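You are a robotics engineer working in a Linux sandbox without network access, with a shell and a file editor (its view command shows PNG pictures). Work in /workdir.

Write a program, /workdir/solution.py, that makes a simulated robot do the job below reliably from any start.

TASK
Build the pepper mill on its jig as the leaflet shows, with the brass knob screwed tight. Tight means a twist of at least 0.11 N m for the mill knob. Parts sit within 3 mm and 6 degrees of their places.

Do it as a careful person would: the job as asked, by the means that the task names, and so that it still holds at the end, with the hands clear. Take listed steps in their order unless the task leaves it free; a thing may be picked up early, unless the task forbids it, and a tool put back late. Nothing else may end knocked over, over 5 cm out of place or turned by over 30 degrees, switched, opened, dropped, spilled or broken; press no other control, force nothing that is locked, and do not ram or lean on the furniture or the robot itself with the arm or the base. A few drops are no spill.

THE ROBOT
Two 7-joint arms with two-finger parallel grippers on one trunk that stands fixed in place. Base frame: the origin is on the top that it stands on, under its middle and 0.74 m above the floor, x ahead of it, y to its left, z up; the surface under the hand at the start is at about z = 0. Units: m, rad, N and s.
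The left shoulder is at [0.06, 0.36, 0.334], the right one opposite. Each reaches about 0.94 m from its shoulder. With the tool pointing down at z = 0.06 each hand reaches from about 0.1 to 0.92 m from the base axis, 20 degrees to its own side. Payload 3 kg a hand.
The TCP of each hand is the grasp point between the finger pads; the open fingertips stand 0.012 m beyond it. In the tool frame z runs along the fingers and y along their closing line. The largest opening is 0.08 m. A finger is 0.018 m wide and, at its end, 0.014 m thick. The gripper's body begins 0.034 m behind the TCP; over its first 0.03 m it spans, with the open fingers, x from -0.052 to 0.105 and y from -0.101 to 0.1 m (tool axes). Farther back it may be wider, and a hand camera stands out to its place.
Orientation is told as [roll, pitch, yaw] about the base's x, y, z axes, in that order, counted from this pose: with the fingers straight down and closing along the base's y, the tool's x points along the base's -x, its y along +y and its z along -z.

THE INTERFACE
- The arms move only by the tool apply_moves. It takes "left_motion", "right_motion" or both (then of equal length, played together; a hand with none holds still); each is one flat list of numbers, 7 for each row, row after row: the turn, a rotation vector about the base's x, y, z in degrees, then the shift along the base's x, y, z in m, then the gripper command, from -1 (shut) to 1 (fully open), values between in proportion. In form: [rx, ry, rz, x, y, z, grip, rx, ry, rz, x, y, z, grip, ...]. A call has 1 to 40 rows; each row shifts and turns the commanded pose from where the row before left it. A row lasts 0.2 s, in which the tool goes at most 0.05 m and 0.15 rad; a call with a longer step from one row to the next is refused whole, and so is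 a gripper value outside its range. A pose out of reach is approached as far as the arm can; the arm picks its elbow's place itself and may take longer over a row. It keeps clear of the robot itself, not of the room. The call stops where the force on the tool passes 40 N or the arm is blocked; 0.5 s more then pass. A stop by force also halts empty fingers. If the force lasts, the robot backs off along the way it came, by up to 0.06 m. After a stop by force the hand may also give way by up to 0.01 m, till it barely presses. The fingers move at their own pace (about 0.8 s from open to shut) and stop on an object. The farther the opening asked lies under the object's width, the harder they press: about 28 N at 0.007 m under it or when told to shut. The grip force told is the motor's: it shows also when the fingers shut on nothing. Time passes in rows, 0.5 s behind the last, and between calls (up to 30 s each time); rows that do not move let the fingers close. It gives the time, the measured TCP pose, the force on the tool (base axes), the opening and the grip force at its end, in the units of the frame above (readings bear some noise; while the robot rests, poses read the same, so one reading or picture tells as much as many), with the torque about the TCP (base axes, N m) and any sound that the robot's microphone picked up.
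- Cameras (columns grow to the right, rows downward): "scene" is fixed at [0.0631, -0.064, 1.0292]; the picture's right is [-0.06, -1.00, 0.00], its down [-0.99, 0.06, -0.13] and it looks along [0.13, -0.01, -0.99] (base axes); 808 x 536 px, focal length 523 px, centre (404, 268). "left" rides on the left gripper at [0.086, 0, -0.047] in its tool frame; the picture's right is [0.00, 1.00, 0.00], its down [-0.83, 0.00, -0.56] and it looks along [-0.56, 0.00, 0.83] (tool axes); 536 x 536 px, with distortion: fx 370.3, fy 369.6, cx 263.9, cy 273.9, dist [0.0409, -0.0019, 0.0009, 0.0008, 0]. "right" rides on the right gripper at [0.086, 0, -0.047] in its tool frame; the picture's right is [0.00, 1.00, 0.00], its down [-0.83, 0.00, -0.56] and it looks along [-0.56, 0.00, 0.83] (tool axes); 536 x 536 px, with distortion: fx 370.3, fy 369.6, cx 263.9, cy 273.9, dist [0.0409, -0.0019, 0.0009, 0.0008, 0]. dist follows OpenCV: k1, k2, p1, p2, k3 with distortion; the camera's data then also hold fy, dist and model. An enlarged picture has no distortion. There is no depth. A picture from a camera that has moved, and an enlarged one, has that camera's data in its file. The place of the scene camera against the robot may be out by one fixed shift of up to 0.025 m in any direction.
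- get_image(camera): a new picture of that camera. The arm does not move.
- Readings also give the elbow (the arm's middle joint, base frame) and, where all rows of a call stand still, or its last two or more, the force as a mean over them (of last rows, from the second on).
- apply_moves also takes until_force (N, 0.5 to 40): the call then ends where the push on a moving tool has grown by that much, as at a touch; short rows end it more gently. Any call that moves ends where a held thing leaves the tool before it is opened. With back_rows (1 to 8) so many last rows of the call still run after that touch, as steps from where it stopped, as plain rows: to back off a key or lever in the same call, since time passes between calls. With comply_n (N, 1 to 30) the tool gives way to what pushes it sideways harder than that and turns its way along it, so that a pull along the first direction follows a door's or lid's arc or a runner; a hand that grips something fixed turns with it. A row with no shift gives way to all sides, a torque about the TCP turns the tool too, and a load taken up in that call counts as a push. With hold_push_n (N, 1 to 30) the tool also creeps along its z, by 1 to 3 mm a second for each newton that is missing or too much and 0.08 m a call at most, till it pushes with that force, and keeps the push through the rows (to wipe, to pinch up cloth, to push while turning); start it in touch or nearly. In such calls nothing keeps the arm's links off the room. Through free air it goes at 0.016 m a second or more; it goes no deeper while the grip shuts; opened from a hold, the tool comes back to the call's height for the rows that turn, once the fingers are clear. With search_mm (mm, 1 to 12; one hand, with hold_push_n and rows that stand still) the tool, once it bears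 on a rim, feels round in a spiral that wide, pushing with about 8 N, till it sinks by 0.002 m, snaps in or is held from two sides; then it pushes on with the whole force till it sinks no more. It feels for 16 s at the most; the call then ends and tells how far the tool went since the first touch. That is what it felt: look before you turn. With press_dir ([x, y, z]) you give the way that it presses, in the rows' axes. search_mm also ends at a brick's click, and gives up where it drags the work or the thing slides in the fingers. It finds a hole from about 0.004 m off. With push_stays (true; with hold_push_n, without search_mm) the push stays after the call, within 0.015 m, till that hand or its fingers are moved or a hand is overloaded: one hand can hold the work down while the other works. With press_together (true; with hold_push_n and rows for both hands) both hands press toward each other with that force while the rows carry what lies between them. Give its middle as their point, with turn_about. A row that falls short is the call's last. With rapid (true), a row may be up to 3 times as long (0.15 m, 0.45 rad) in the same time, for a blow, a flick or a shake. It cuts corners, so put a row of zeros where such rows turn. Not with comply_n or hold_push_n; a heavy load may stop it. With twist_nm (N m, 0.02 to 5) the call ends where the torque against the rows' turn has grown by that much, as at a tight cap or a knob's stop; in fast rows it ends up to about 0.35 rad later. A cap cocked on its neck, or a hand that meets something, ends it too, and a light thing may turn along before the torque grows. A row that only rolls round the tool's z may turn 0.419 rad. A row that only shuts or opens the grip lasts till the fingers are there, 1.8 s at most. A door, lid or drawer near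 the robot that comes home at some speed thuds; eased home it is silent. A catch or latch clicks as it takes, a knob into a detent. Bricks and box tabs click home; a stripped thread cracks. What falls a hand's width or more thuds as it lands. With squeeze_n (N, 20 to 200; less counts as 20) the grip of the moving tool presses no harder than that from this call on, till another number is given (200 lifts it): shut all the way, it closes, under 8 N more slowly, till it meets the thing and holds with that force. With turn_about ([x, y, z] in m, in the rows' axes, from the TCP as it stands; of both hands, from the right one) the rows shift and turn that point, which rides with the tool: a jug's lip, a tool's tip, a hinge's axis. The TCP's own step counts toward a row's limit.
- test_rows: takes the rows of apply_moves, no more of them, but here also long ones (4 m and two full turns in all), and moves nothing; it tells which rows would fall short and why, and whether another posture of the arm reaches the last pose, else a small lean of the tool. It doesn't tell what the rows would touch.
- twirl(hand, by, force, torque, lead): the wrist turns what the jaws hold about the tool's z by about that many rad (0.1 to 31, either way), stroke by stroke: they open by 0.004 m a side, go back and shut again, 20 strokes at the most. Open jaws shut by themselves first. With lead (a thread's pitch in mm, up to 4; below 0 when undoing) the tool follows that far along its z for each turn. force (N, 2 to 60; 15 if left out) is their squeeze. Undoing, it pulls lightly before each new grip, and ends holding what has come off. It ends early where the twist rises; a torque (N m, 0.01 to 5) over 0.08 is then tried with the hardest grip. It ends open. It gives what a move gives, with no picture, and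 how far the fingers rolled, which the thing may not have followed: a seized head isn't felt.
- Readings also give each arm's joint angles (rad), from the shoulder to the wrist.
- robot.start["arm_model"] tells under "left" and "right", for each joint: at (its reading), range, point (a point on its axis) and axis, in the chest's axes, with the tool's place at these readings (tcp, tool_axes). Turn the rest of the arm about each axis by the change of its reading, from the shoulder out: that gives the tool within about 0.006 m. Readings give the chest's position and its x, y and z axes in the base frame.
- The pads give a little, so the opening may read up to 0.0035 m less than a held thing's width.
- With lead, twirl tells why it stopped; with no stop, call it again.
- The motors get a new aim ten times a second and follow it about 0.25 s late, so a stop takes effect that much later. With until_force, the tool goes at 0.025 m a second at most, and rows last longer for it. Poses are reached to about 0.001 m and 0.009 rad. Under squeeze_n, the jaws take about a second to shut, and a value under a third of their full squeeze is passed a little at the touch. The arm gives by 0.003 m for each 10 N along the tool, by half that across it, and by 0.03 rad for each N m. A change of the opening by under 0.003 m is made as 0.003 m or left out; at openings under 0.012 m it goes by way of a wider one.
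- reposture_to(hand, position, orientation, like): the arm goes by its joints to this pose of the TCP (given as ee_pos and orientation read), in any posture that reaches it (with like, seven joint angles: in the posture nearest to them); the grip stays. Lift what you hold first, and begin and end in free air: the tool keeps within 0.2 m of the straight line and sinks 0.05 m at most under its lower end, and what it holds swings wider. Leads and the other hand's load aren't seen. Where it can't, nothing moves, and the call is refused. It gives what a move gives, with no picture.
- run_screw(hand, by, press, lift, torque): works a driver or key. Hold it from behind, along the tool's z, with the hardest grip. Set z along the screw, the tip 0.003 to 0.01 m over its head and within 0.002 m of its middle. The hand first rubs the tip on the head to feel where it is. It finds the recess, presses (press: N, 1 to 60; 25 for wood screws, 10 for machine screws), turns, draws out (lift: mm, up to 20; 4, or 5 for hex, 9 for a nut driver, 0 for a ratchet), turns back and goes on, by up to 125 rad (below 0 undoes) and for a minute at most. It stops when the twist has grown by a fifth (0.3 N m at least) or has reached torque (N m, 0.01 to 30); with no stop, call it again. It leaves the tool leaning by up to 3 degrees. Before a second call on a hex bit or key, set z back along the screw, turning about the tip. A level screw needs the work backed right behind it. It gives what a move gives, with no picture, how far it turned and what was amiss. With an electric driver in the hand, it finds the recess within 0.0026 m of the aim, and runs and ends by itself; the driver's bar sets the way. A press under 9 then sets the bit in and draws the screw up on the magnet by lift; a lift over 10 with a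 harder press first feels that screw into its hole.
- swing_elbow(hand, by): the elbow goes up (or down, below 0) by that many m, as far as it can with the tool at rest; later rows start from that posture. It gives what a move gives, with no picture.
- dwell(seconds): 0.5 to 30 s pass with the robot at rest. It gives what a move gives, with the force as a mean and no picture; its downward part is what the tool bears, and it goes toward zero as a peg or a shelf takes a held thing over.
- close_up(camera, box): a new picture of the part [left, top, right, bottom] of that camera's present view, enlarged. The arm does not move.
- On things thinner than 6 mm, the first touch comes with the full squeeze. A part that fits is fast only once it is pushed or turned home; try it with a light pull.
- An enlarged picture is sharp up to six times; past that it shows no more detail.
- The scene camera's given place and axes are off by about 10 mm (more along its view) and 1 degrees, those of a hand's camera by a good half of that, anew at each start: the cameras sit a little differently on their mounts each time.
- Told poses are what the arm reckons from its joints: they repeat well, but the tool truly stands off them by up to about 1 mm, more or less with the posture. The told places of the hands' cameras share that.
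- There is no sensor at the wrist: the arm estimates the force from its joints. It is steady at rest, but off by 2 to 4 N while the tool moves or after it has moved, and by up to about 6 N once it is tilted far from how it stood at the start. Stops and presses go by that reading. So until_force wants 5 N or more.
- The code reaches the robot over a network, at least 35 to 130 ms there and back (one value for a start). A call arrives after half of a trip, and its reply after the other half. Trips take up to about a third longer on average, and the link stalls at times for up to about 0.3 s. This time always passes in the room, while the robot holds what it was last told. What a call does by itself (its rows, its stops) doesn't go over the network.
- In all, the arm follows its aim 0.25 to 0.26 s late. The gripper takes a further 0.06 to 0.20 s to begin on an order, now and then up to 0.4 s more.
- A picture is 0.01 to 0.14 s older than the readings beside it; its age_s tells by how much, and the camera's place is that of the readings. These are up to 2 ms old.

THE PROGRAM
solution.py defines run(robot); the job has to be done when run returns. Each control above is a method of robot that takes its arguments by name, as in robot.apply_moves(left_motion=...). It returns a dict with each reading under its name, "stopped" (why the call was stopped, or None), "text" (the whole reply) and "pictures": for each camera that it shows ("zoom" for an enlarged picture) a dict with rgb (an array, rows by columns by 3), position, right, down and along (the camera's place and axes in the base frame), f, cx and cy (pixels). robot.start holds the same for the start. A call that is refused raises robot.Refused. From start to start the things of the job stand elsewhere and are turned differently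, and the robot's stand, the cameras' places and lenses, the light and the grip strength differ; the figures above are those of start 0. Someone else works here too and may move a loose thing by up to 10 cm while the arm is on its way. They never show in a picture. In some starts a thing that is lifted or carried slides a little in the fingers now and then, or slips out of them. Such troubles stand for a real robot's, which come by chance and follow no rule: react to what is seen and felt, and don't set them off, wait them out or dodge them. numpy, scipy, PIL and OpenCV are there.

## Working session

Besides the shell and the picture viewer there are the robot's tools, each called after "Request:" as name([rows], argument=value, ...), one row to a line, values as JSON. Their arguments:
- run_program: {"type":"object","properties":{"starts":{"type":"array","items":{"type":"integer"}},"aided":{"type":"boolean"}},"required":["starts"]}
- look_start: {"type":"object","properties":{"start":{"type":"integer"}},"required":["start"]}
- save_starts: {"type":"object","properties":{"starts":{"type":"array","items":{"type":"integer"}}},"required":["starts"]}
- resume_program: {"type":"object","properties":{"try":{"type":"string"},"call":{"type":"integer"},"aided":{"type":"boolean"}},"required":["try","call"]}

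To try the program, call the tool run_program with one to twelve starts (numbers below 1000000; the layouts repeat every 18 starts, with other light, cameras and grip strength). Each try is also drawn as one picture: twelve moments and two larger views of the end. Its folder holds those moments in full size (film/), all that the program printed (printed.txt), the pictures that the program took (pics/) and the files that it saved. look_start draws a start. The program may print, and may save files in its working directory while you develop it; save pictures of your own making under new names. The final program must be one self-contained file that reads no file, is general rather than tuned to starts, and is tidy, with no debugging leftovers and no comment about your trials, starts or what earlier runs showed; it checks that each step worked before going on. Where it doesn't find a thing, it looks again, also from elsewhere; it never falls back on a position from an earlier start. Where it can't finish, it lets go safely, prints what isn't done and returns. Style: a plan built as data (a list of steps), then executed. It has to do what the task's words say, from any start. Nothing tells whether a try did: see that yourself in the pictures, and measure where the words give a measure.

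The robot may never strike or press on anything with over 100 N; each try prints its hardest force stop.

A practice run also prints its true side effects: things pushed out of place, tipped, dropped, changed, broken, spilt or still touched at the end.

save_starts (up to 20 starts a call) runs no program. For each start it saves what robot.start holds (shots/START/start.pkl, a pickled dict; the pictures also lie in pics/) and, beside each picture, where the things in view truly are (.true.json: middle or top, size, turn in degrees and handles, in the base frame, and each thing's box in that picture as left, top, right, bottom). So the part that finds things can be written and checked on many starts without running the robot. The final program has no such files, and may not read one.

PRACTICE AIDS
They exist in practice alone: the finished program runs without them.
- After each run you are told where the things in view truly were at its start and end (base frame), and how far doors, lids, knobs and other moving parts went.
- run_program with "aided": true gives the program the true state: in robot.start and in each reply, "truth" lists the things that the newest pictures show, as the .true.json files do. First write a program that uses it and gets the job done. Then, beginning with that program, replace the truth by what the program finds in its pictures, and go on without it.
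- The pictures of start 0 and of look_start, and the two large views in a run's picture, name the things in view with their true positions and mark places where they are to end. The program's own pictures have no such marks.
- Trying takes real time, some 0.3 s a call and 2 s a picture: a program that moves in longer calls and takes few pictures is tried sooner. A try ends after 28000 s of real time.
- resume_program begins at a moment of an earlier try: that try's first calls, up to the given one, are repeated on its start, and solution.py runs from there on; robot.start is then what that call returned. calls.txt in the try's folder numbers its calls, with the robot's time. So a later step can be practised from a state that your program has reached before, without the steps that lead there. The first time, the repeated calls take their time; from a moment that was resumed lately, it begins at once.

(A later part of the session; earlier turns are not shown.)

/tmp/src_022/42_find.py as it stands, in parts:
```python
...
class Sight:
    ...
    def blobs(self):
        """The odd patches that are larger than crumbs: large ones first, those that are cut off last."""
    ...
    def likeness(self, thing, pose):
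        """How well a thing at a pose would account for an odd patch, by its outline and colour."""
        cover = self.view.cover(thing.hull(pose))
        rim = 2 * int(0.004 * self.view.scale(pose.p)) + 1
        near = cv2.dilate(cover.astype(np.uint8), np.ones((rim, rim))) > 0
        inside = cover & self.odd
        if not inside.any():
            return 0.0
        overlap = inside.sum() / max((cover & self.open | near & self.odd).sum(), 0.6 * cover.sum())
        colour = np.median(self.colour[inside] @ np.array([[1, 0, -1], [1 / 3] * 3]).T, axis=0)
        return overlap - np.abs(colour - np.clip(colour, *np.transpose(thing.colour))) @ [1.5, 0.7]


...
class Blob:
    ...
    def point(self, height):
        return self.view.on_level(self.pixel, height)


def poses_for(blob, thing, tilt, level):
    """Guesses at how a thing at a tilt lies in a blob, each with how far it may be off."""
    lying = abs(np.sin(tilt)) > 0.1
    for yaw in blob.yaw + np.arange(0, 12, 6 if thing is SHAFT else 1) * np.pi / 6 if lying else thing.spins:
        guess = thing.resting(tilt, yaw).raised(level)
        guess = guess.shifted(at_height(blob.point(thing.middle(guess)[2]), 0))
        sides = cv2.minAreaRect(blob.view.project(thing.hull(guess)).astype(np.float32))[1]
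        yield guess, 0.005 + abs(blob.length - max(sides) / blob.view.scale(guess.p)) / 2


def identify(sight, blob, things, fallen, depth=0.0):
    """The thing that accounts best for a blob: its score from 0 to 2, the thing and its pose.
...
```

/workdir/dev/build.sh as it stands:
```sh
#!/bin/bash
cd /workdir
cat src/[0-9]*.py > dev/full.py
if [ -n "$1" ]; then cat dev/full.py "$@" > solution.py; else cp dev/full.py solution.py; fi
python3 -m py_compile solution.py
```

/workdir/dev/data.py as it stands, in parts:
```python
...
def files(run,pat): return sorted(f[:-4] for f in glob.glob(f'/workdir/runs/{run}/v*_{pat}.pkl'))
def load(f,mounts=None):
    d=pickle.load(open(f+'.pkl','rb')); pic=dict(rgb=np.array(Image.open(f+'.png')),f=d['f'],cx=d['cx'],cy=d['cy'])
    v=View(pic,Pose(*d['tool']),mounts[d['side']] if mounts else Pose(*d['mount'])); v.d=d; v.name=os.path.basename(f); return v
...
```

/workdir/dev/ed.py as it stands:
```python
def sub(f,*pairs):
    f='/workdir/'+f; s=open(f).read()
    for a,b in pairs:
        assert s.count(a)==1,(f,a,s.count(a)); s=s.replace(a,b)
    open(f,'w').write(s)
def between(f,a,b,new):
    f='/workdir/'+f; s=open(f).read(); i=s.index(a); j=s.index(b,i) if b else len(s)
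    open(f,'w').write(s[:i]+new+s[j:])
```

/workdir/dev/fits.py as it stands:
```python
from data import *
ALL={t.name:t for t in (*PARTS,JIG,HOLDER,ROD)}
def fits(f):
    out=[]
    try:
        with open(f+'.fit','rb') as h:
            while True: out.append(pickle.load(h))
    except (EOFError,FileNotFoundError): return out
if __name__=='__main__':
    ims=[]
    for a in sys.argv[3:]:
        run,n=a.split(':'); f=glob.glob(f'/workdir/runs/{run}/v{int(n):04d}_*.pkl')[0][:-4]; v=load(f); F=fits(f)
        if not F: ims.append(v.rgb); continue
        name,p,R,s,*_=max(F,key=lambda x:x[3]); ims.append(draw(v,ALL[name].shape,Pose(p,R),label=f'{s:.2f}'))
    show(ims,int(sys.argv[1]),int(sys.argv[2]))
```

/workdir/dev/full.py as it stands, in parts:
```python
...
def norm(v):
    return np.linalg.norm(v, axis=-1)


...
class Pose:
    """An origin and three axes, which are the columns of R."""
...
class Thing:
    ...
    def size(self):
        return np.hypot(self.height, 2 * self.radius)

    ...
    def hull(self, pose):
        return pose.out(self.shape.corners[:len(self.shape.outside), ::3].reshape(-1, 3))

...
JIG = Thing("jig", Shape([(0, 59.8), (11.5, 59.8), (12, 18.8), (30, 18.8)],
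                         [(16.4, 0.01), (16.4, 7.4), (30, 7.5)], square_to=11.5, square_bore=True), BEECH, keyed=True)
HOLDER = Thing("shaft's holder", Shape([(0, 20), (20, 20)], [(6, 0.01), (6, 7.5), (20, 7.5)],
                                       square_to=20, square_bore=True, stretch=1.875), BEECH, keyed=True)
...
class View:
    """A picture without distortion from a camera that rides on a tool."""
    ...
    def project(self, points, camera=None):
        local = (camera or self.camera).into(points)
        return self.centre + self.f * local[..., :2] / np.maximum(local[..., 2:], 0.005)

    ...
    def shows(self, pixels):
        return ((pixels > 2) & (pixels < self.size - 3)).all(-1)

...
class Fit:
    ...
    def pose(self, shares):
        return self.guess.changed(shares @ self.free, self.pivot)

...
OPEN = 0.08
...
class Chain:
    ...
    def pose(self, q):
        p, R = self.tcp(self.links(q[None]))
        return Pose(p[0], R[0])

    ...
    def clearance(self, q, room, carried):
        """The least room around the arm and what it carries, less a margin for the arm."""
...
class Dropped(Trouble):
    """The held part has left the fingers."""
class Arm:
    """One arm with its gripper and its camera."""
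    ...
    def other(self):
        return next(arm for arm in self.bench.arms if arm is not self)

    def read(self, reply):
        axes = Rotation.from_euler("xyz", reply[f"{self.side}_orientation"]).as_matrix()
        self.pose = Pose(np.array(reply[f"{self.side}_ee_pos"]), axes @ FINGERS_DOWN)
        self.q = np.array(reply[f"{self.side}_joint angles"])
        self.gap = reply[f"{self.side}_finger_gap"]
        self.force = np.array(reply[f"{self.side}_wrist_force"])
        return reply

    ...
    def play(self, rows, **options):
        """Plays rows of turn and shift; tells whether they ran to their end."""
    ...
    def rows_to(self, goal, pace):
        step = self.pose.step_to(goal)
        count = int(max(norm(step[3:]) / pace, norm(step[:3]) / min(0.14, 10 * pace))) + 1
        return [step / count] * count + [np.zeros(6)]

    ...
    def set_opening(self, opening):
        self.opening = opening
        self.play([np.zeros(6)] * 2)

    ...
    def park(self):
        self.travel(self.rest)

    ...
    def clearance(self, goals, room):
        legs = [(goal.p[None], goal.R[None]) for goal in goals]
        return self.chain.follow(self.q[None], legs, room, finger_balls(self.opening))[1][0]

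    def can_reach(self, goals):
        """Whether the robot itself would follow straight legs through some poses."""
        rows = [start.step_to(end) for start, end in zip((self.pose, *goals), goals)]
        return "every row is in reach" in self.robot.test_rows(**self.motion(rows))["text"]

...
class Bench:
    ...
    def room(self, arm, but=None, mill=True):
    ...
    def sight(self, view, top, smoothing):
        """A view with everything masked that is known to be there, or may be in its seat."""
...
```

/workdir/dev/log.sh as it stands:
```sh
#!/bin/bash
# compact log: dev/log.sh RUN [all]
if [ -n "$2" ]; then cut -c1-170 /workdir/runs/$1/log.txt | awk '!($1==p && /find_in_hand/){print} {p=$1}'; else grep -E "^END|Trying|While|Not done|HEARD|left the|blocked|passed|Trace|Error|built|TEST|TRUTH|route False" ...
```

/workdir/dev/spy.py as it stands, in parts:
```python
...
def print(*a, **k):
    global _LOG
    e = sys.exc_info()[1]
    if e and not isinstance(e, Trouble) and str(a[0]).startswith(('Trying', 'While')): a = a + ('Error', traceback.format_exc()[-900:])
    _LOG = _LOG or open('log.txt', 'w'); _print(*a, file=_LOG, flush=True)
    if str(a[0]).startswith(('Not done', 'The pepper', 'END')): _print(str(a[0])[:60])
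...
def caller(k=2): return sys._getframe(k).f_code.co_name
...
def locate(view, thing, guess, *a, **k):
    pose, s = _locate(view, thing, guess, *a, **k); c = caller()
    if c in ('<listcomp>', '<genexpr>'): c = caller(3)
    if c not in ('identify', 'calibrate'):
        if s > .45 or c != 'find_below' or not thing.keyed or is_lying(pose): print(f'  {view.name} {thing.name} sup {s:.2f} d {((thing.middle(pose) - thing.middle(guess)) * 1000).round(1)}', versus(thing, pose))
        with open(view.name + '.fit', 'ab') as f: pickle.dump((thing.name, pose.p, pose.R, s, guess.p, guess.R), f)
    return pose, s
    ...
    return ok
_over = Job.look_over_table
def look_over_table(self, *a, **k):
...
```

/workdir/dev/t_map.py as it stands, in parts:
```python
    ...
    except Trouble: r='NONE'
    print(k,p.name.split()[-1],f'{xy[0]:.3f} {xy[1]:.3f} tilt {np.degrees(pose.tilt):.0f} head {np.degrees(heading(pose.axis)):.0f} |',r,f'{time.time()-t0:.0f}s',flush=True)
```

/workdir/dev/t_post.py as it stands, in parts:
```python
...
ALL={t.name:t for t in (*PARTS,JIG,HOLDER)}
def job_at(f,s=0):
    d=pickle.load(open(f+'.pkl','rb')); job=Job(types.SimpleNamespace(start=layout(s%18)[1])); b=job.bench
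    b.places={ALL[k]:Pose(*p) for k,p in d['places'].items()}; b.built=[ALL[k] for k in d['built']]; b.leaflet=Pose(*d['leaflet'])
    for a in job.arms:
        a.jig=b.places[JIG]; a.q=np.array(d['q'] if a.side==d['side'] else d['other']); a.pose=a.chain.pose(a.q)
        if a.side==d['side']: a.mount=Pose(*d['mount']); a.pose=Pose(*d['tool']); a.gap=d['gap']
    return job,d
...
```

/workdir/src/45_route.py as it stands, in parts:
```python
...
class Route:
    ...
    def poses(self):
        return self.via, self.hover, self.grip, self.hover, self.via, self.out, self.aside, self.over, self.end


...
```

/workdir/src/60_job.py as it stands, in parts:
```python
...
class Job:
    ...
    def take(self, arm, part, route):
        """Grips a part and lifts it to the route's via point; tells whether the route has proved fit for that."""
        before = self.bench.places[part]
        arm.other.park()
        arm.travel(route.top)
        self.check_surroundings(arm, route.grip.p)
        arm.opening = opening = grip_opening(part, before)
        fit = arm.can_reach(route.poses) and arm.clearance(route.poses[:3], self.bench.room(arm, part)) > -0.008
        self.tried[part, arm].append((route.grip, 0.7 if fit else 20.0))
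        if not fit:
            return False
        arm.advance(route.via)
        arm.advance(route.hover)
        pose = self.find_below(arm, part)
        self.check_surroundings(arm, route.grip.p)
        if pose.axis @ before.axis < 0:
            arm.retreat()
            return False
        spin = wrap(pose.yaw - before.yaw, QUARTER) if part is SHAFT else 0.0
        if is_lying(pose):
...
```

```bash
cd /workdir/dev; cat > /tmp/a.py <<'EOF'
import sys; sys.path.insert(0,'/workdir/dev')
from t_post import *
n=0
for f in sorted(glob.glob('/workdir/runs/02[12]_*/v*_scan.fit')):
    f=f[:-4]; d=pickle.load(open(f+'.pkl','rb')); name,p,R,s,_,_=pickle.load(open(f+'.fit','rb'))
    if s<1.05: continue
    v=View(dict(rgb=np.zeros((*Image.open(f+'.png').size[::-1],3)),f=d['f'],cx=d['cx'],cy=d['cy']),Pose(*d['tool']),Pose(*d['mount'])); t=ALL[name]; out=1-v.shows(v.project(t.hull(Pose(p,R)))).mean(); n+=1
    if out>0.02: print(f[14:],name,round(s,2),round(out,2),p.round(3))
print(n)
EOF
python3 /tmp/a.py
```

```text
021_start53/v0058_scan mill head 1.58 0.04 [ 0.153 -0.104  0.   ]
021_start53/v0128_scan mill head 1.61 0.03 [ 0.153 -0.104  0.   ]
021_start53/v0260_scan mill head 1.59 0.03 [ 0.153 -0.103  0.   ]
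021_start54/v0062_scan mill knob 1.15 0.49 [ 0.125 -0.14   0.   ]
021_start54/v0169_scan mill knob 1.2 0.38 [ 0.125 -0.141  0.   ]
021_start55/v0134_scan mill head 1.1 0.27 [ 0.26  -0.151  0.   ]
021_start56/v0014_scan jig 1.28 0.2 [ 0.331 -0.118  0.019]
021_start64/v0063_scan guide bush 1.61 0.31 [ 0.224 -0.155  0.   ]
021_start68/v0323_scan mill head 1.24 0.11 [ 0.355 -0.148  0.006]
021_start70/v0100_scan mill shaft 1.36 0.4 [ 0.334 -0.092  0.007]
022_start100/v0062_scan guide bush 1.56 0.21 [ 0.225 -0.153  0.   ]
022_start100/v0126_scan guide bush 1.55 0.12 [ 0.226 -0.153  0.   ]
022_start101/v0073_scan mill head 1.21 0.1 [ 0.284 -0.136  0.   ]
022_start101/v0079_scan guide bush 1.5 0.23 [ 0.125 -0.141  0.   ]
022_start101/v0130_scan mill head 1.22 0.15 [ 0.284 -0.136  0.   ]
022_start101/v0131_scan guide bush 1.49 0.35 [ 0.125 -0.141  0.   ]
022_start104/v0310_scan mill head 1.26 0.12 [ 0.348 -0.134  0.006]
022_start104/v0330_scan mill head 1.3 0.11 [ 0.357 -0.148  0.006]
022_start106/v0062_scan mill head 1.12 0.26 [ 0.085 -0.128  0.   ]
022_start106/v0189_scan mill head 1.12 0.23 [ 0.085 -0.128  0.   ]
022_start106/v0317_scan mill head 1.11 0.25 [ 0.085 -0.128  0.   ]
022_start106/v0356_scan mill head 1.09 0.24 [ 0.085 -0.127  0.   ]
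022_start106/v0365_scan mill head 1.1 0.24 [ 0.085 -0.127  0.   ]
022_start106/v0394_scan mill head 1.1 0.24 [ 0.085 -0.127  0.   ]
022_start107/v0058_scan mill head 1.64 0.04 [ 0.154 -0.103  0.   ]
022_start107/v0129_scan mill head 1.64 0.04 [ 0.154 -0.103  0.   ]
022_start107/v0261_scan mill head 1.65 0.02 [ 0.154 -0.103  0.   ]
022_start108/v0063_scan mill knob 1.17 0.52 [ 0.126 -0.138  0.   ]
022_start109/v0063_scan mill head 1.08 0.29 [ 0.261 -0.151  0.   ]
022_start109/v0133_scan mill head 1.07 0.29 [ 0.26 -0.15  0.  ]
022_start110/v0016_scan jig 1.3 0.23 [ 0.337 -0.122  0.025]
602
```

```bash
cd /workdir/dev; python3 fits.py 4 400 022_start110:16 021_start56:14 021_start70:100 022_start101:130 2>&1 | tail -3; grep -h "blob" ../runs/022_start110/log.txt | head -5;  grep -h "blob" ../runs/021_start56/log.txt | head -4
```

```text
  v0014_scan blob [ 0.236 -0.025] 90 -> None 3s
  v0014_scan blob [ 0.236 -0.025] 90 -> None 3s
  v0015_scan blob [0.428 0.158] 92 -> shaft's holder 1.60  3s
  v0016_scan blob [ 0.338 -0.121] 129c -> jig 1.30  2s
  v0054_scan blob [0.436 0.16 ] 91 -> shaft's holder 1.19  2s
  v0014_scan blob [ 0.332 -0.116] 125 -> jig 1.28  5s
  v0015_scan blob [ 0.23  -0.018] 90 -> None 3s
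  v0015_scan blob [ 0.23  -0.018] 90 -> None 3s
  v0016_scan blob [0.417 0.16 ] 91 -> shaft's holder 1.64  3s
```

View /tmp/m.png

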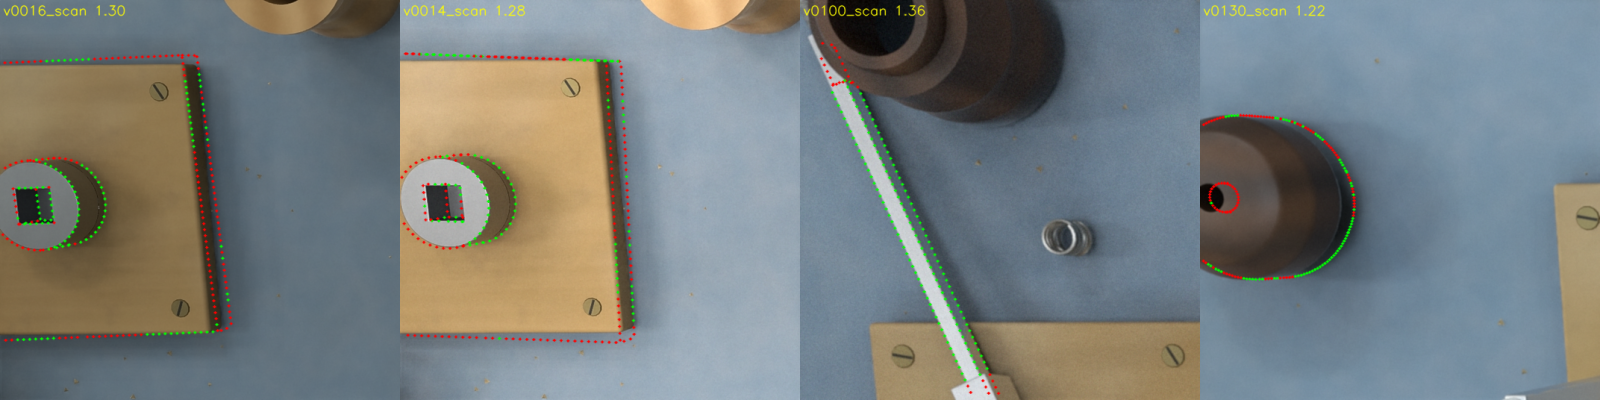

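```bash
cd /workdir; cat > /tmp/e.py <<'EOF'
import sys; sys.path.insert(0,'/workdir/dev')
from ed import *
sub('src/42_find.py',
('''        """How well a thing at a pose would account for an odd patch, by its outline and colour."""
''','''        """How well a thing at a pose would account for an odd patch, by outline and colour, if it shows whole."""
'''),
('''        return overlap - np.abs(colour - np.clip(colour, *np.transpose(thing.colour))) @ [1.5, 0.7]
''','''        cut_off = 1 - self.view.shows(self.view.project(thing.hull(pose))).mean()
        return overlap - 3 * cut_off - np.abs(colour - np.clip(colour, *np.transpose(thing.colour))) @ [1.5, 0.7]
'''))
sub('src/60_job.py',
('''        before = self.bench.places[part]
        arm.other.park()
''','''        before = self.bench.places[part]
        self.tried[part, arm].append((route.grip, 0.7))
        arm.other.park()
'''),
('''        fit = arm.can_reach(route.poses) and arm.clearance(route.poses[:3], self.bench.room(arm, part)) > -0.008
        self.tried[part, arm].append((route.grip, 0.7 if fit else 20.0))
        if not fit:
            return False
''','''        if not arm.can_reach(route.poses) or arm.clearance(route.poses[:3], self.bench.room(arm, part)) < -0.008:
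            self.tried[part, arm].append((route.grip, 20.0))
            return False
'''))
EOF
python3 /tmp/e.py; cd runs; for r in 02[12]_*; do echo -n "$r "; sed -n "/== find the shaft/,/== find the parts/p" $r/log.txt | grep -o "holder [0-9.]*" | tr '\n' ' '; sed -n "/== find the jig/,/== calib/p" $r/log.txt | grep -oE "(holder|jig) [0-9.]+" | tr '\n' ' '; grep -m2 -E "mill shaft sup|shaft's rod sup" $r/log.txt | grep -oE "sup [0-9.]+" | tr '\n' ' '; echo; done
```

```text
021_start53 holder  holder 1.60 jig 1.75 holder 1.63 sup 0.57 sup 0.57 
021_start54 holder  holder 1.10 jig 1.81 holder 1.39 sup 0.56 sup 0.61 
021_start55 holder  holder 1.49 jig 1.62 holder 1.73 sup 0.49 sup 0.64 
021_start56 holder  holder 1.48 jig 1.28 holder 1.64 sup 0.60 sup 0.78 
021_start57 holder  holder 1.15 jig 1.77 holder 1.73 sup 0.61 sup 0.74 
021_start58 holder  holder 1.51 jig 1.37 holder 1.72 sup 0.62 sup 0.61 
021_start60 holder  holder 1.60 jig 1.81 holder 1.68 sup 0.59 sup 0.67 
021_start64 holder  holder 1.48 holder 1.67 jig 1.75 sup 0.62 sup 0.73 
021_start66 holder  holder 1.55 jig 1.80 holder 1.65 sup 0.49 sup 0.62 
021_start67 holder  holder 1.50 jig 1.84 holder 1.68 sup 0.56 sup 0.66 
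021_start68 holder  holder 1.20 jig 1.83 holder 1.09 sup 0.47 sup 0.70 
021_start70 holder  holder 1.15 jig 1.41 holder 1.50 sup 0.46 sup 0.77 
022_start100 holder  holder 1.45 holder 1.49 jig 0.96 jig 1.79 sup 0.59 sup 0.68 
022_start101 holder  holder 0.70 holder 1.59 jig 1.81 holder 1.51 sup 0.56 sup 0.69 
022_start102 holder  holder 1.55 jig 1.83 holder 1.66 sup 0.51 sup 0.60 
022_start103 holder  holder 1.49 jig 1.80 holder 1.75 sup 0.49 sup 0.68 
022_start104 holder  holder 0.83 holder 0.83 holder 1.58 jig 1.83 holder 1.12 sup 0.50 sup 0.72 
022_start105 holder  holder 1.47 jig 1.79 holder 1.55 sup 0.43 sup 0.65 
022_start106 holder  holder 1.12 jig 1.67 holder 1.55 sup 0.62 sup 0.71 
022_start107 holder  holder 1.54 jig 1.84 holder 1.66 sup 0.61 sup 0.73 
022_start108 holder  holder 1.21 jig 1.74 holder 1.37 sup 0.59 sup 0.68 
022_start109 holder  holder 1.11 jig 1.54 holder 1.09 sup 0.58 sup 0.66 
022_start110 holder  holder 1.19 holder 1.60 jig 1.30 sup 0.60 sup 0.76 
022_start111 holder  holder 1.32 jig 1.77 holder 1.53 sup 0.61 sup 0.57 
```

```bash
cd /workdir/dev; for r in 021_start54 022_start101 022_start104 022_start109 022_start106 021_start57; do sed -n "/== find the shaft/,/== find the parts/p" ../runs/$r/log.txt | grep blob | sed "s/^/$r/"; done; A=""; for r in 021_start54 022_start101 022_start104 022_start109 022_start106 021_start57; do n=$(sed -n "/== find the shaft/,/== find the parts/p" ../runs/$r/log.txt | grep -m1 "blob.*holder" | grep -oE "v[0-9]+" | sed 's/v0*//'); A="$A $r:$n"; done; python3 fits.py 3 450 $A
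```

```text
021_start54  v0052_scan blob [0.435 0.21 ] 89 -> shaft's holder 1.10  2s
022_start101  v0053_scan blob [0.435 0.313] 89 -> None 2s
022_start101  v0053_scan blob [0.435 0.313] 89 -> None 2s
022_start101  v0054_scan blob [0.503 0.279] 78 -> None 2s
022_start101  v0054_scan blob [0.503 0.279] 78 -> None 2s
022_start101  v0055_scan blob [ 0.438 -0.132] 51 -> None 0s
022_start101  v0055_scan blob [ 0.438 -0.132] 51 -> None 0s
022_start101  v0056_scan blob [ 0.284 -0.14 ] 58c -> shaft's holder 0.70  2s
022_start101  v0057_scan blob [ 0.47  -0.335] 73 -> None 2s
022_start101  v0057_scan blob [ 0.47  -0.335] 73 -> None 2s
022_start101  v0058_scan blob [ 0.282 -0.135] 63 -> None 2s
022_start101  v0058_scan blob [ 0.282 -0.135] 63 -> None 2s
022_start101  v0059_scan blob [ 0.438 -0.123] 44 -> None 0s
022_start101  v0059_scan blob [ 0.438 -0.123] 44 -> None 0s
022_start101  v0064_scan blob [0.499 0.269] 78 -> None 2s
022_start101  v0064_scan blob [0.499 0.269] 78 -> None 2s
022_start101  v0065_scan blob [0.421 0.309] 89 -> shaft's holder 1.59  2s
022_start104  v0048_scan blob [0.435 0.362] 84 -> shaft's holder 0.83  2s
022_start104  v0048_scan blob [0.435 0.362] 84 -> shaft's holder 0.83  2s
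022_start104  v0049_scan blob [0.22  0.024] 82 -> None 2s
022_start104  v0049_scan blob [0.22  0.024] 82 -> None 2s
022_start104  v0050_scan blob [0.285 0.296] 62 -> None 2s
022_start104  v0050_scan blob [0.285 0.296] 62 -> None 2s
022_start104  v0051_scan blob [ 0.362 -0.07 ] 47 -> None 0s
022_start104  v0051_scan blob [ 0.362 -0.07 ] 47 -> None 0s
022_start104  v0052_scan blob [0.218 0.048] 86 -> None 2s
022_start104  v0052_scan blob [0.218 0.048] 86 -> None 2s
022_start104  v0053_scan blob [ 0.178 -0.331] 63 -> None 2s
022_start104  v0053_scan blob [ 0.178 -0.331] 63 -> None 2s
022_start104  v0054_scan blob [ 0.361 -0.061] 44 -> None 0s
022_start104  v0054_scan blob [ 0.361 -0.061] 44 -> None 0s
022_start104  v0059_scan blob [0.277 0.288] 85 -> None 2s
022_start104  v0059_scan blob [0.277 0.288] 85 -> None 2s
022_start104  v0060_scan blob [0.42  0.361] 86 -> shaft's holder 1.58  2s
022_start109  v0053_scan blob [ 0.16  -0.037] 92 -> None 2s
022_start109  v0053_scan blob [ 0.16  -0.037] 92 -> None 2s
022_start109  v0054_scan blob [0.434 0.315] 88 -> shaft's holder 1.11  2s
022_start106  v0050_scan blob [ 0.179 -0.112] 96 -> None 2s
022_start106  v0050_scan blob [ 0.179 -0.112] 96 -> None 2s
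022_start106  v0051_scan blob [0.436 0.212] 91 -> shaft's holder 1.12  2s
021_start57  v0052_scan blob [0.435 0.262] 89 -> shaft's holder 1.15  2s
```

View /tmp/m.png

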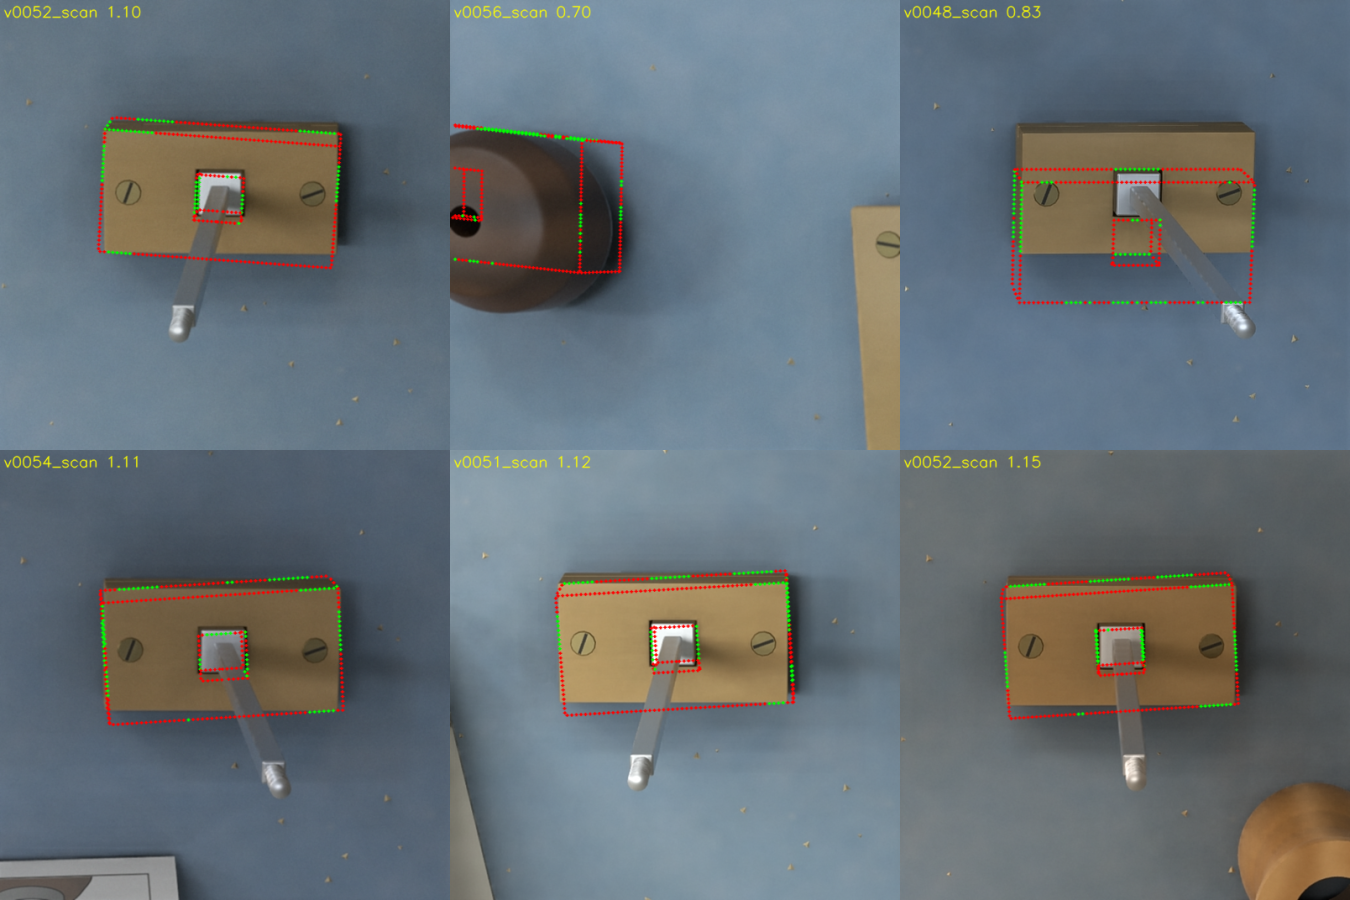

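```bash
cd /workdir; cat > /tmp/e.py <<'EOF'
import sys; sys.path.insert(0,'/workdir/dev')
from ed import *
sub('src/42_find.py',
('''    lying = abs(np.sin(tilt)) > 0.1
''','''    lying, slack = abs(np.sin(tilt)) > 0.1, 0.02 if thing is HOLDER else 0.005  # the shaft is in the holder's blob
'''),
('yield guess, 0.005 + abs','yield guess, slack + abs'))
EOF
python3 /tmp/e.py; dev/build.sh dev/spy.py; cd dev; cat > /tmp/a.py <<'EOF'
import sys,re; sys.path.insert(0,'/workdir/dev')
from t_post import *
for r in sorted(glob.glob('/workdir/runs/02[12]_*'))[int(sys.argv[1])::2]:
    L=open(r+'/log.txt').read(); L=L[L.index('== find the shaft'):L.index('== find the parts')]
    over=None
    for m in re.finditer(r'v(\d+)_scan blob \[ ?(\S+) +(\S+) ?\] (\d+)',L):
        f=f'{r}/v{m[1]}_scan'; job,d=job_at(f,int(r.split('start')[1])); b=job.bench; J=b.places[JIG].p
        if norm(np.array([float(m[2]),float(m[3])])-J[:2]-[.08,.29])>.03: continue
        o=[g for g in files(os.path.basename(r),'look_over_table')+files(os.path.basename(r),'listcomp') if g<f and pickle.load(open(g+'.pkl','rb'))['side']==d['side']]
        v=load(max(o)); blob=min(b.sight(v,b.table,16).blobs(),key=lambda x:norm(x.point(0)[:2]-[float(m[2]),float(m[3])]))
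        t0=time.time(); s,t,p=identify(b.sight(load(f),b.table,60),blob,[HOLDER],set()); print(r[-12:],round(s,2),t and ((p.p-J-[.08,.29,0])*1000).round(1),t and round(np.degrees(p.yaw),1),f'{time.time()-t0:.0f}s',flush=True); break
EOF
export OMP_NUM_THREADS=1; python3 /tmp/a.py 0 > /tmp/m1.txt & python3 /tmp/a.py 1 > /tmp/m2.txt; wait; cat /tmp/m1.txt /tmp/m2.txt
```

```text
/021_start53 1.6 [-1.7 -1.4  0. ] -0.2 2s
/021_start55 1.49 [-1.4 -0.2  0. ] 0.0 2s
/021_start57 1.55 [-0.1 -2.1  0. ] -0.1 2s
/021_start60 1.6 [-0.4 -1.6  0. ] -0.2 2s
/021_start66 1.55 [-1.5 -0.2  0. ] -0.1 2s
/021_start68 1.51 [-0.1 -0.3  0. ] -0.1 2s
022_start100 1.45 [-0.1 -0.9  0. ] -0.0 2s
022_start102 1.55 [ 0.1 -1.5  0. ] -0.3 2s
022_start104 1.49 [0.5 0.5 0. ] -0.3 2s
022_start106 1.52 [0.9 1.5 0. ] -0.2 2s
022_start108 1.56 [1.2 0.  0. ] -0.1 2s
022_start110 1.47 [ 1.  -1.1  0. ] -0.2 2s
/021_start54 1.54 [ 0.6 -1.   0. ] -0.1 2s
/021_start56 1.48 [-0.7  1.   0. ] 0.1 2s
/021_start58 1.52 [1.  0.5 0. ] -0.1 2s
/021_start64 1.48 [-1.1 -2.6  0. ] -0.1 2s
/021_start67 1.5 [-1.7 -0.2  0. ] -0.1 2s
/021_start70 1.52 [-1.  1.  0.] 0.1 2s
022_start101 1.46 [ 1.5 -1.2 -0. ] -0.2 2s
022_start103 1.49 [ 1.  -0.5  0. ] -0.2 2s
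022_start105 1.47 [-1.  -1.4  0. ] -0.1 2s
022_start107 1.58 [0.3 0.1 0. ] -0.1 2s
022_start109 1.49 [0.5 0.5 0. ] -0.1 2s
022_start111 1.53 [-1.   1.8  0. ] 0.1 2s
```

```bash
cd /workdir; cat > dev/x_drop.py <<'EOF'


RNG = np.random.default_rng(int(time.time()))
_move = Arm.move
COUNT = defaultdict(int)
def move(self, goal, pace=0.04):
    if self.holding and pace >= 0.02 and caller(3) in ('take', 'thread', 'set_aside') and COUNT[self.holding] < 1 and RNG.random() < 0.13:
        rows = self.rows_to(goal, pace); self.play(rows[:RNG.integers(1, len(rows) + 1)])
        part, self.holding = self.holding, None; COUNT[part] += 1
        print('   INJECT', part.name, self.pose.p.round(3), caller(3)); self.set_opening(min(OPEN, self.gap + .012))
        raise Dropped('injected')
    return _move(self, goal, pace)
Arm.move = move
EOF
sed -i 's/route False"/route False|INJECT|RESULT"/' dev/log.sh; dev/build.sh dev/spy.py dev/x_drop.py
```

```text
(no output)
```

Request:
run_program(starts=[112,113,114,115,116,117,118,119,120,121,122,123], aided=true)

```text
start 112: the program ran to its end; ended at 1147 s after 604 calls; force stops 0; side effects: none; picture: runs/023_start112/film.png
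truly, at the start (base frame, m): mill shaft middle [0.42, 0.26, 0.086], turned -90.0 degrees; grinding cone middle [0.433, 0.351, 0.009], turned -144.0 degrees; grinding ring middle [0.266, 0.043, 0.009], turned 34.0 degrees; spring middle [0.407, -0.117, 0.007], turned -15.0 degrees; guide bush middle [0.34, -0.2, 0.005], turned -23.0 degrees; mill foot middle [0.18, -0.007, 0.03], turned 90.0 degrees; mill body middle [0.441, 0.154, 0.03], turned -53.0 degrees; mill head middle [0.501, -0.313, 0.019], turned 127.0 degrees; drive plate middle [0.484, 0.289, 0.004], turned 0.0 degrees; mill knob middle [0.287, -0.378, 0.01], turned 67.0 degrees; mill leaflet middle [0.615, -0.041, 0.133], turned -87.0 degrees
truly, at the end (base frame, m): mill foot middle [0.34, -0.03, 0.042], turned 91.0 degrees; mill body middle [0.34, -0.03, 0.094], turned -51.0 degrees; mill head middle [0.34, -0.03, 0.136], turned 156.0 degrees; drive plate middle [0.34, -0.029, 0.16], turned -2.0 degrees; mill knob middle [0.34, -0.03, 0.175], turned 69.0 degrees
The pepper mill is built, and its knob is tight.
END t=1147 calls 604

start 113: the program ran to its end; ended at 1133 s after 539 calls; force stops 0; side effects: none; picture: runs/023_start113/film.png
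truly, at the start (base frame, m): mill shaft middle [0.42, 0.31, 0.086], turned -90.0 degrees; grinding cone middle [0.202, -0.095, 0.009], turned -64.0 degrees; grinding ring middle [0.266, -0.281, 0.009], turned 161.0 degrees; spring middle [0.307, 0.246, 0.007], turned -148.0 degrees; guide bush middle [0.59, -0.288, 0.005], turned -74.0 degrees; mill foot middle [0.444, 0.13, 0.03], turned -71.0 degrees; mill body middle [0.328, 0.177, 0.03], turned -17.0 degrees; mill head middle [0.445, -0.113, 0.019], turned -177.0 degrees; drive plate middle [0.281, 0.309, 0.004], turned 108.0 degrees; mill knob middle [0.184, -0.032, 0.01], turned -70.0 degrees; mill leaflet middle [0.629, 0.02, 0.133], turned -90.0 degrees
truly, at the end (base frame, m): mill foot middle [0.34, 0.02, 0.042], turned -72.0 degrees; mill body middle [0.34, 0.02, 0.094], turned -14.0 degrees; mill head middle [0.339, 0.02, 0.136], turned 179.0 degrees; drive plate middle [0.339, 0.02, 0.16], turned 89.0 degrees; mill knob middle [0.339, 0.02, 0.175], turned -64.0 degrees
The pepper mill is built, and its knob is tight.
END t=1133 calls 539

start 114: the program ran to its end; ended at 457 s after 242 calls; force stops 0; side effects: none; picture: runs/023_start114/film.png
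truly, at the start (base frame, m): mill shaft middle [0.37, 0.26, 0.086], turned -90.0 degrees; grinding cone middle [0.398, -0.038, 0.009], turned -145.0 degrees; grinding ring middle [0.059, -0.19, 0.009], turned -83.0 degrees; spring middle [0.396, 0.343, 0.007], turned -75.0 degrees; guide bush middle [0.188, 0.027, 0.005], turned -156.0 degrees; mill foot middle [0.308, -0.168, 0.03], turned 131.0 degrees; mill body middle [0.135, 0.154, 0.03], turned 32.0 degrees; mill head middle [0.254, -0.366, 0.019], turned 87.0 degrees; drive plate middle [0.322, 0.178, 0.004], turned -172.0 degrees; mill knob middle [0.147, -0.189, 0.01], turned 16.0 degrees; mill leaflet middle [0.566, -0.044, 0.133], turned -91.0 degrees
truly, at the end (base frame, m): mill shaft middle [0.323, -0.065, 0.016], turned 82.0 degrees; grinding cone middle [0.398, -0.038, 0.009], turned -145.0 degrees; grinding ring middle [0.059, -0.19, 0.009], turned -83.0 degrees; spring middle [0.396, 0.343, 0.007], turned -75.0 degrees; guide bush middle [0.188, 0.027, 0.005], turned -156.0 degrees; mill foot middle [0.308, -0.168, 0.03], turned 131.0 degrees; mill body middle [0.135, 0.154, 0.03], turned 32.0 degrees; mill head middle [0.254, -0.366, 0.019], turned 87.0 degrees; drive plate middle [0.322, 0.178, 0.004], turned -172.0 degrees; mill knob middle [0.147, -0.189, 0.01], turned 16.0 degrees
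Not done: fit the mill shaft; fit the grinding cone; fit the
END t=457 calls 242

start 115: the program ran to its end; ended at 1432 s after 821 calls; force stops 0; side effects: mill head on the floor; picture: runs/023_start115/film.png
truly, at the start (base frame, m): mill shaft middle [0.42, 0.21, 0.086], turned -90.0 degrees; grinding cone middle [0.334, 0.045, 0.009], turned -73.0 degrees; grinding ring middle [0.189, -0.157, 0.009], turned -26.0 degrees; spring middle [0.212, 0.186, 0.007], turned -166.0 degrees; guide bush middle [0.126, -0.072, 0.005], turned -112.0 degrees; mill foot middle [0.357, -0.503, 0.03], turned 49.0 degrees; mill body middle [0.314, 0.174, 0.03], turned -24.0 degrees; mill head middle [0.196, -0.258, 0.019], turned -144.0 degrees; drive plate middle [0.229, 0.085, 0.004], turned -6.0 degrees; mill knob middle [0.413, -0.183, 0.01], turned -6.0 degrees; mill leaflet middle [0.616, -0.055, 0.133], turned -86.0 degrees
truly, at the end (base frame, m): mill shaft middle [0.34, -0.08, 0.096], turned -89.0 degrees; mill foot middle [0.34, -0.08, 0.042], turned 49.0 degrees; mill body middle [0.34, -0.081, 0.094], turned -27.0 degrees; mill head middle [-0.18, -0.434, -0.713], turned 105.0 degrees; drive plate middle [0.229, 0.085, 0.004], turned -6.0 degrees; mill knob middle [0.413, -0.183, 0.01], turned -6.0 degrees
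Not done: fit the mill head; fit the drive plate; fit the mi
END t=1432 calls 821

start 116: the program ran to its end; ended at 1131 s after 527 calls; force stops 0; side effects: none; picture: runs/023_start116/film.png
truly, at the start (base frame, m): mill shaft middle [0.42, 0.31, 0.086], turned -90.0 degrees; grinding cone middle [0.157, 0.086, 0.009], turned 80.0 degrees; grinding ring middle [0.421, -0.326, 0.009], turned -48.0 degrees; guide bush middle [0.188, 0.028, 0.005], turned 30.0 degrees; mill foot middle [0.552, -0.218, 0.03], turned 5.0 degrees; mill body middle [0.244, -0.145, 0.03], turned -57.0 degrees; mill head middle [0.446, -0.187, 0.019], turned -71.0 degrees; drive plate middle [0.099, 0.169, 0.004], turned 76.0 degrees; mill knob middle [0.352, -0.12, 0.01], turned 58.0 degrees; mill leaflet middle [0.587, 0.124, 0.133], turned -98.0 degrees
truly, at the end (base frame, m): mill foot middle [0.34, 0.02, 0.042], turned 3.0 degrees; mill body middle [0.34, 0.021, 0.094], turned -63.0 degrees; mill head middle [0.339, 0.021, 0.136], turned -81.0 degrees; drive plate middle [0.34, 0.021, 0.16], turned 90.0 degrees; mill knob middle [0.34, 0.021, 0.175], turned 64.0 degrees
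The pepper mill is built, and its knob is tight.
END t=1131 calls 527

start 117: the program ran to its end; ended at 1173 s after 582 calls; force stops 0; side effects: none; picture: runs/023_start117/film.png
truly, at the start (base frame, m): mill shaft middle [0.42, 0.21, 0.086], turned -90.0 degrees; grinding cone middle [0.459, 0.023, 0.009], turned 145.0 degrees; grinding ring middle [0.126, -0.168, 0.009], turned 72.0 degrees; guide bush middle [0.236, -0.17, 0.005], turned 146.0 degrees; mill foot middle [0.382, -0.317, 0.03], turned 75.0 degrees; mill body middle [0.209, 0.046, 0.03], turned -70.0 degrees; mill head middle [0.352, -0.48, 0.019], turned 34.0 degrees; drive plate middle [0.314, 0.069, 0.004], turned -37.0 degrees; mill knob middle [0.275, -0.299, 0.01], turned -36.0 degrees; mill leaflet middle [0.622, -0.027, 0.133], turned -89.0 degrees
truly, at the end (base frame, m): mill foot middle [0.34, -0.08, 0.042], turned 75.0 degrees; mill body middle [0.34, -0.08, 0.094], turned -74.0 degrees; mill head middle [0.339, -0.08, 0.136], turned 34.0 degrees; drive plate middle [0.339, -0.079, 0.16], turned 0.0 degrees; mill knob middle [0.339, -0.08, 0.175], turned -29.0 degrees
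The pepper mill is built, and its knob is tight.
END t=1172 calls 582

start 118: the program ran to its end; ended at 1640 s after 841 calls; force stops 0; side effects: none; picture: runs/023_start118/film.png
truly, at the start (base frame, m): mill shaft middle [0.42, 0.11, 0.086], turned -90.0 degrees; grinding cone middle [0.165, 0.188, 0.009], turned -121.0 degrees; grinding ring middle [0.357, -0.339, 0.009], turned -148.0 degrees; spring middle [0.206, -0.193, 0.007], turned 1.0 degrees; guide bush middle [0.226, -0.153, 0.005], turned 68.0 degrees; mill foot middle [0.354, -0.025, 0.03], turned 93.0 degrees; mill body middle [0.464, -0.265, 0.03], turned 135.0 degrees; mill head middle [0.368, -0.536, 0.019], turned 120.0 degrees; drive plate middle [0.352, 0.181, 0.004], turned 161.0 degrees; mill knob middle [0.155, -0.465, 0.01], turned 119.0 degrees; mill leaflet middle [0.629, -0.18, 0.133], turned -90.0 degrees
truly, at the end (base frame, m): mill foot middle [0.34, -0.181, 0.042], turned 94.0 degrees; mill body middle [0.341, -0.181, 0.094], turned -52.0 degrees; mill head middle [0.341, -0.18, 0.136], turned 121.0 degrees; drive plate middle [0.34, -0.18, 0.16], turned 89.0 degrees; mill knob middle [0.34, -0.18, 0.175], turned 127.0 degrees
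The pepper mill is built, and its knob is tight.
END t=1640 calls 841

start 119: the program ran to its end; ended at 790 s after 233 calls; force stops 0; side effects: none; picture: runs/023_start119/film.png
truly, at the start (base frame, m): mill shaft middle [0.42, 0.31, 0.086], turned -90.0 degrees; grinding cone middle [0.339, 0.134, 0.009], turned -171.0 degrees; grinding ring middle [0.437, -0.127, 0.009], turned -130.0 degrees; spring middle [0.244, 0.267, 0.007], turned -140.0 degrees; guide bush middle [0.126, -0.141, 0.005], turned -132.0 degrees; mill foot middle [0.464, -0.334, 0.03], turned 30.0 degrees; mill body middle [0.491, 0.276, 0.03], turned 130.0 degrees; mill head middle [0.285, -0.14, 0.019], turned 143.0 degrees; drive plate middle [0.418, 0.163, 0.004], turned -159.0 degrees; mill knob middle [0.451, -0.02, 0.01], turned -27.0 degrees; mill leaflet middle [0.623, -0.014, 0.133], turned -89.0 degrees
truly, at the end (base frame, m): mill shaft middle [0.34, 0.02, 0.096], turned -180.0 degrees; grinding cone middle [0.374, 0.076, 0.021], turned 178.0 degrees; grinding ring middle [0.437, -0.127, 0.009], turned -130.0 degrees; spring middle [0.244, 0.267, 0.007], turned -140.0 degrees; guide bush middle [0.126, -0.141, 0.005], turned -132.0 degrees; mill foot middle [0.464, -0.334, 0.03], turned 30.0 degrees; mill body middle [0.491, 0.276, 0.03], turned 130.0 degrees; mill head middle [0.285, -0.14, 0.019], turned 143.0 degrees; drive plate middle [0.418, 0.163, 0.004], turned -159.0 degrees; mill knob middle [0.451, -0.02, 0.01], turned -27.0 degrees
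Not done: fit the grinding cone; fit the grinding ring; fit 
END t=790 calls 233

start 120: the program ran to its end; ended at 1394 s after 716 calls; force stops 0; side effects: none; picture: runs/023_start120/film.png
truly, at the start (base frame, m): mill shaft middle [0.37, 0.36, 0.086], turned -90.0 degrees; grinding cone middle [0.304, 0.363, 0.009], turned -150.0 degrees; grinding ring middle [0.137, 0.076, 0.009], turned 98.0 degrees; spring middle [0.557, 0.329, 0.007], turned -93.0 degrees; guide bush middle [0.42, 0.17, 0.005], turned 138.0 degrees; mill foot middle [0.247, -0.256, 0.03], turned 130.0 degrees; mill body middle [0.263, 0.206, 0.03], turned -36.0 degrees; mill head middle [0.425, -0.009, 0.019], turned -81.0 degrees; drive plate middle [0.161, 0.159, 0.004], turned 86.0 degrees; mill knob middle [0.07, -0.145, 0.01], turned 43.0 degrees; mill leaflet middle [0.571, 0.077, 0.133], turned -90.0 degrees
truly, at the end (base frame, m): mill shaft middle [0.29, 0.07, 0.096], turned -90.0 degrees; grinding cone middle [0.29, 0.07, 0.039], turned -180.0 degrees; spring middle [0.29, 0.07, 0.055], turned -42.0 degrees; guide bush middle [0.29, 0.07, 0.067], turned 43.0 degrees; mill foot middle [0.29, 0.07, 0.042], turned 133.0 degrees; mill body middle [0.29, 0.07, 0.094], turned 7.0 degrees; mill head middle [0.29, 0.07, 0.136], turned -51.0 degrees; drive plate middle [0.29, 0.069, 0.16], turned 90.0 degrees; mill knob middle [0.29, 0.07, 0.175], turned 74.0 degrees
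The pepper mill is built, and its knob is tight.
END t=1394 calls 716

start 121: the program ran to its end; ended at 837 s after 474 calls; force stops 2, the hardest at 106 N; side effects: mill body is still touched; picture: runs/023_start121/film.png
truly, at the start (base frame, m): mill shaft middle [0.42, 0.41, 0.086], turned -90.0 degrees; grinding cone middle [0.444, 0.065, 0.009], turned -173.0 degrees; grinding ring middle [0.396, -0.007, 0.009], turned 176.0 degrees; spring middle [0.266, 0.243, 0.007], turned 64.0 degrees; guide bush middle [0.13, -0.213, 0.005], turned -159.0 degrees; mill foot middle [0.188, 0.126, 0.03], turned 162.0 degrees; mill body middle [0.39, 0.26, 0.03], turned -44.0 degrees; mill head middle [0.51, -0.209, 0.019], turned -172.0 degrees; drive plate middle [0.307, 0.27, 0.004], turned 5.0 degrees; mill knob middle [0.25, 0.049, 0.01], turned 164.0 degrees; mill leaflet middle [0.607, 0.21, 0.133], turned -97.0 degrees
truly, at the end (base frame, m): mill shaft middle [0.34, 0.12, 0.096], turned 180.0 degrees; guide bush middle [0.34, 0.12, 0.067], turned -160.0 degrees; mill foot middle [0.34, 0.12, 0.042], turned 160.0 degrees; mill body middle [0.314, 0.568, 0.533], turned -44.0 degrees; mill head middle [0.51, -0.209, 0.019], turned -172.0 degrees; drive plate middle [0.302, 0.273, 0.004], turned 4.0 degrees; mill knob middle [0.25, 0.049, 0.01], turned 164.0 degrees
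Not done: fit the mill body; fit the mill head; fit the driv
END t=837 calls 474

start 122: the program ran to its end; ended at 1580 s after 885 calls; force stops 0; side effects: none; picture: runs/023_start122/film.png
truly, at the start (base frame, m): mill shaft middle [0.42, 0.36, 0.086], turned -90.0 degrees; grinding cone middle [0.179, 0.12, 0.009], turned 159.0 degrees; grinding ring middle [0.362, -0.064, 0.009], turned -131.0 degrees; guide bush middle [0.289, -0.107, 0.005], turned -1.0 degrees; mill foot middle [0.223, 0.034, 0.03], turned -148.0 degrees; mill body middle [0.286, 0.293, 0.03], turned -75.0 degrees; mill head middle [0.183, -0.328, 0.019], turned 150.0 degrees; drive plate middle [0.264, 0.403, 0.004], turned -45.0 degrees; mill knob middle [0.123, -0.114, 0.01], turned -8.0 degrees; mill leaflet middle [0.596, -0.049, 0.133], turned -83.0 degrees
truly, at the end (base frame, m): mill shaft middle [0.34, 0.067, 0.096], turned -180.0 degrees; grinding cone middle [0.339, 0.069, 0.039], turned -180.0 degrees; grinding ring middle [0.339, 0.07, 0.039], turned 12.0 degrees; spring middle [0.34, 0.068, 0.055], turned 12.0 degrees; guide bush middle [0.34, 0.067, 0.067], turned -3.0 degrees; mill foot middle [0.342, 0.055, 0.159], turned -154.0 degrees; mill body middle [0.286, 0.293, 0.03], turned -75.0 degrees; mill head middle [0.183, -0.328, 0.019], turned 150.0 degrees; drive plate middle [0.264, 0.403, 0.004], turned -45.0 degrees; mill knob middle [0.123, -0.114, 0.01], turned -8.0 degrees
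Not done: fit the mill foot; fit the mill body; fit the mill
END t=1580 calls 885

start 123: the program ran to its end; ended at 1547 s after 953 calls; force stops 0; side effects: none; picture: runs/023_start123/film.png
truly, at the start (base frame, m): mill shaft middle [0.42, 0.31, 0.086], turned -90.0 degrees; grinding cone middle [0.296, 0.282, 0.009], turned -168.0 degrees; grinding ring middle [0.437, -0.302, 0.009], turned -142.0 degrees; spring middle [0.357, 0.261, 0.007], turned 80.0 degrees; mill foot middle [0.449, -0.078, 0.03], turned 91.0 degrees; mill body middle [0.227, 0.149, 0.03], turned 129.0 degrees; mill head middle [0.291, -0.287, 0.019], turned -19.0 degrees; drive plate middle [0.453, 0.158, 0.004], turned 134.0 degrees; mill knob middle [0.367, -0.127, 0.01], turned -166.0 degrees; mill leaflet middle [0.625, 0.062, 0.133], turned -91.0 degrees
truly, at the end (base frame, m): mill shaft middle [0.34, 0.02, 0.096], turned 180.0 degrees; mill foot middle [0.34, 0.02, 0.042], turned 91.0 degrees; mill body middle [0.341, 0.02, 0.094], turned 130.0 degrees; mill head middle [0.539, 0.455, 0.019], turned 53.0 degrees; drive plate middle [0.453, 0.158, 0.004], turned 134.0 degrees; mill knob middle [0.367, -0.127, 0.01], turned -166.0 degrees
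Not done: fit the mill head; fit the drive plate; fit the mi
END t=1547 calls 953
```

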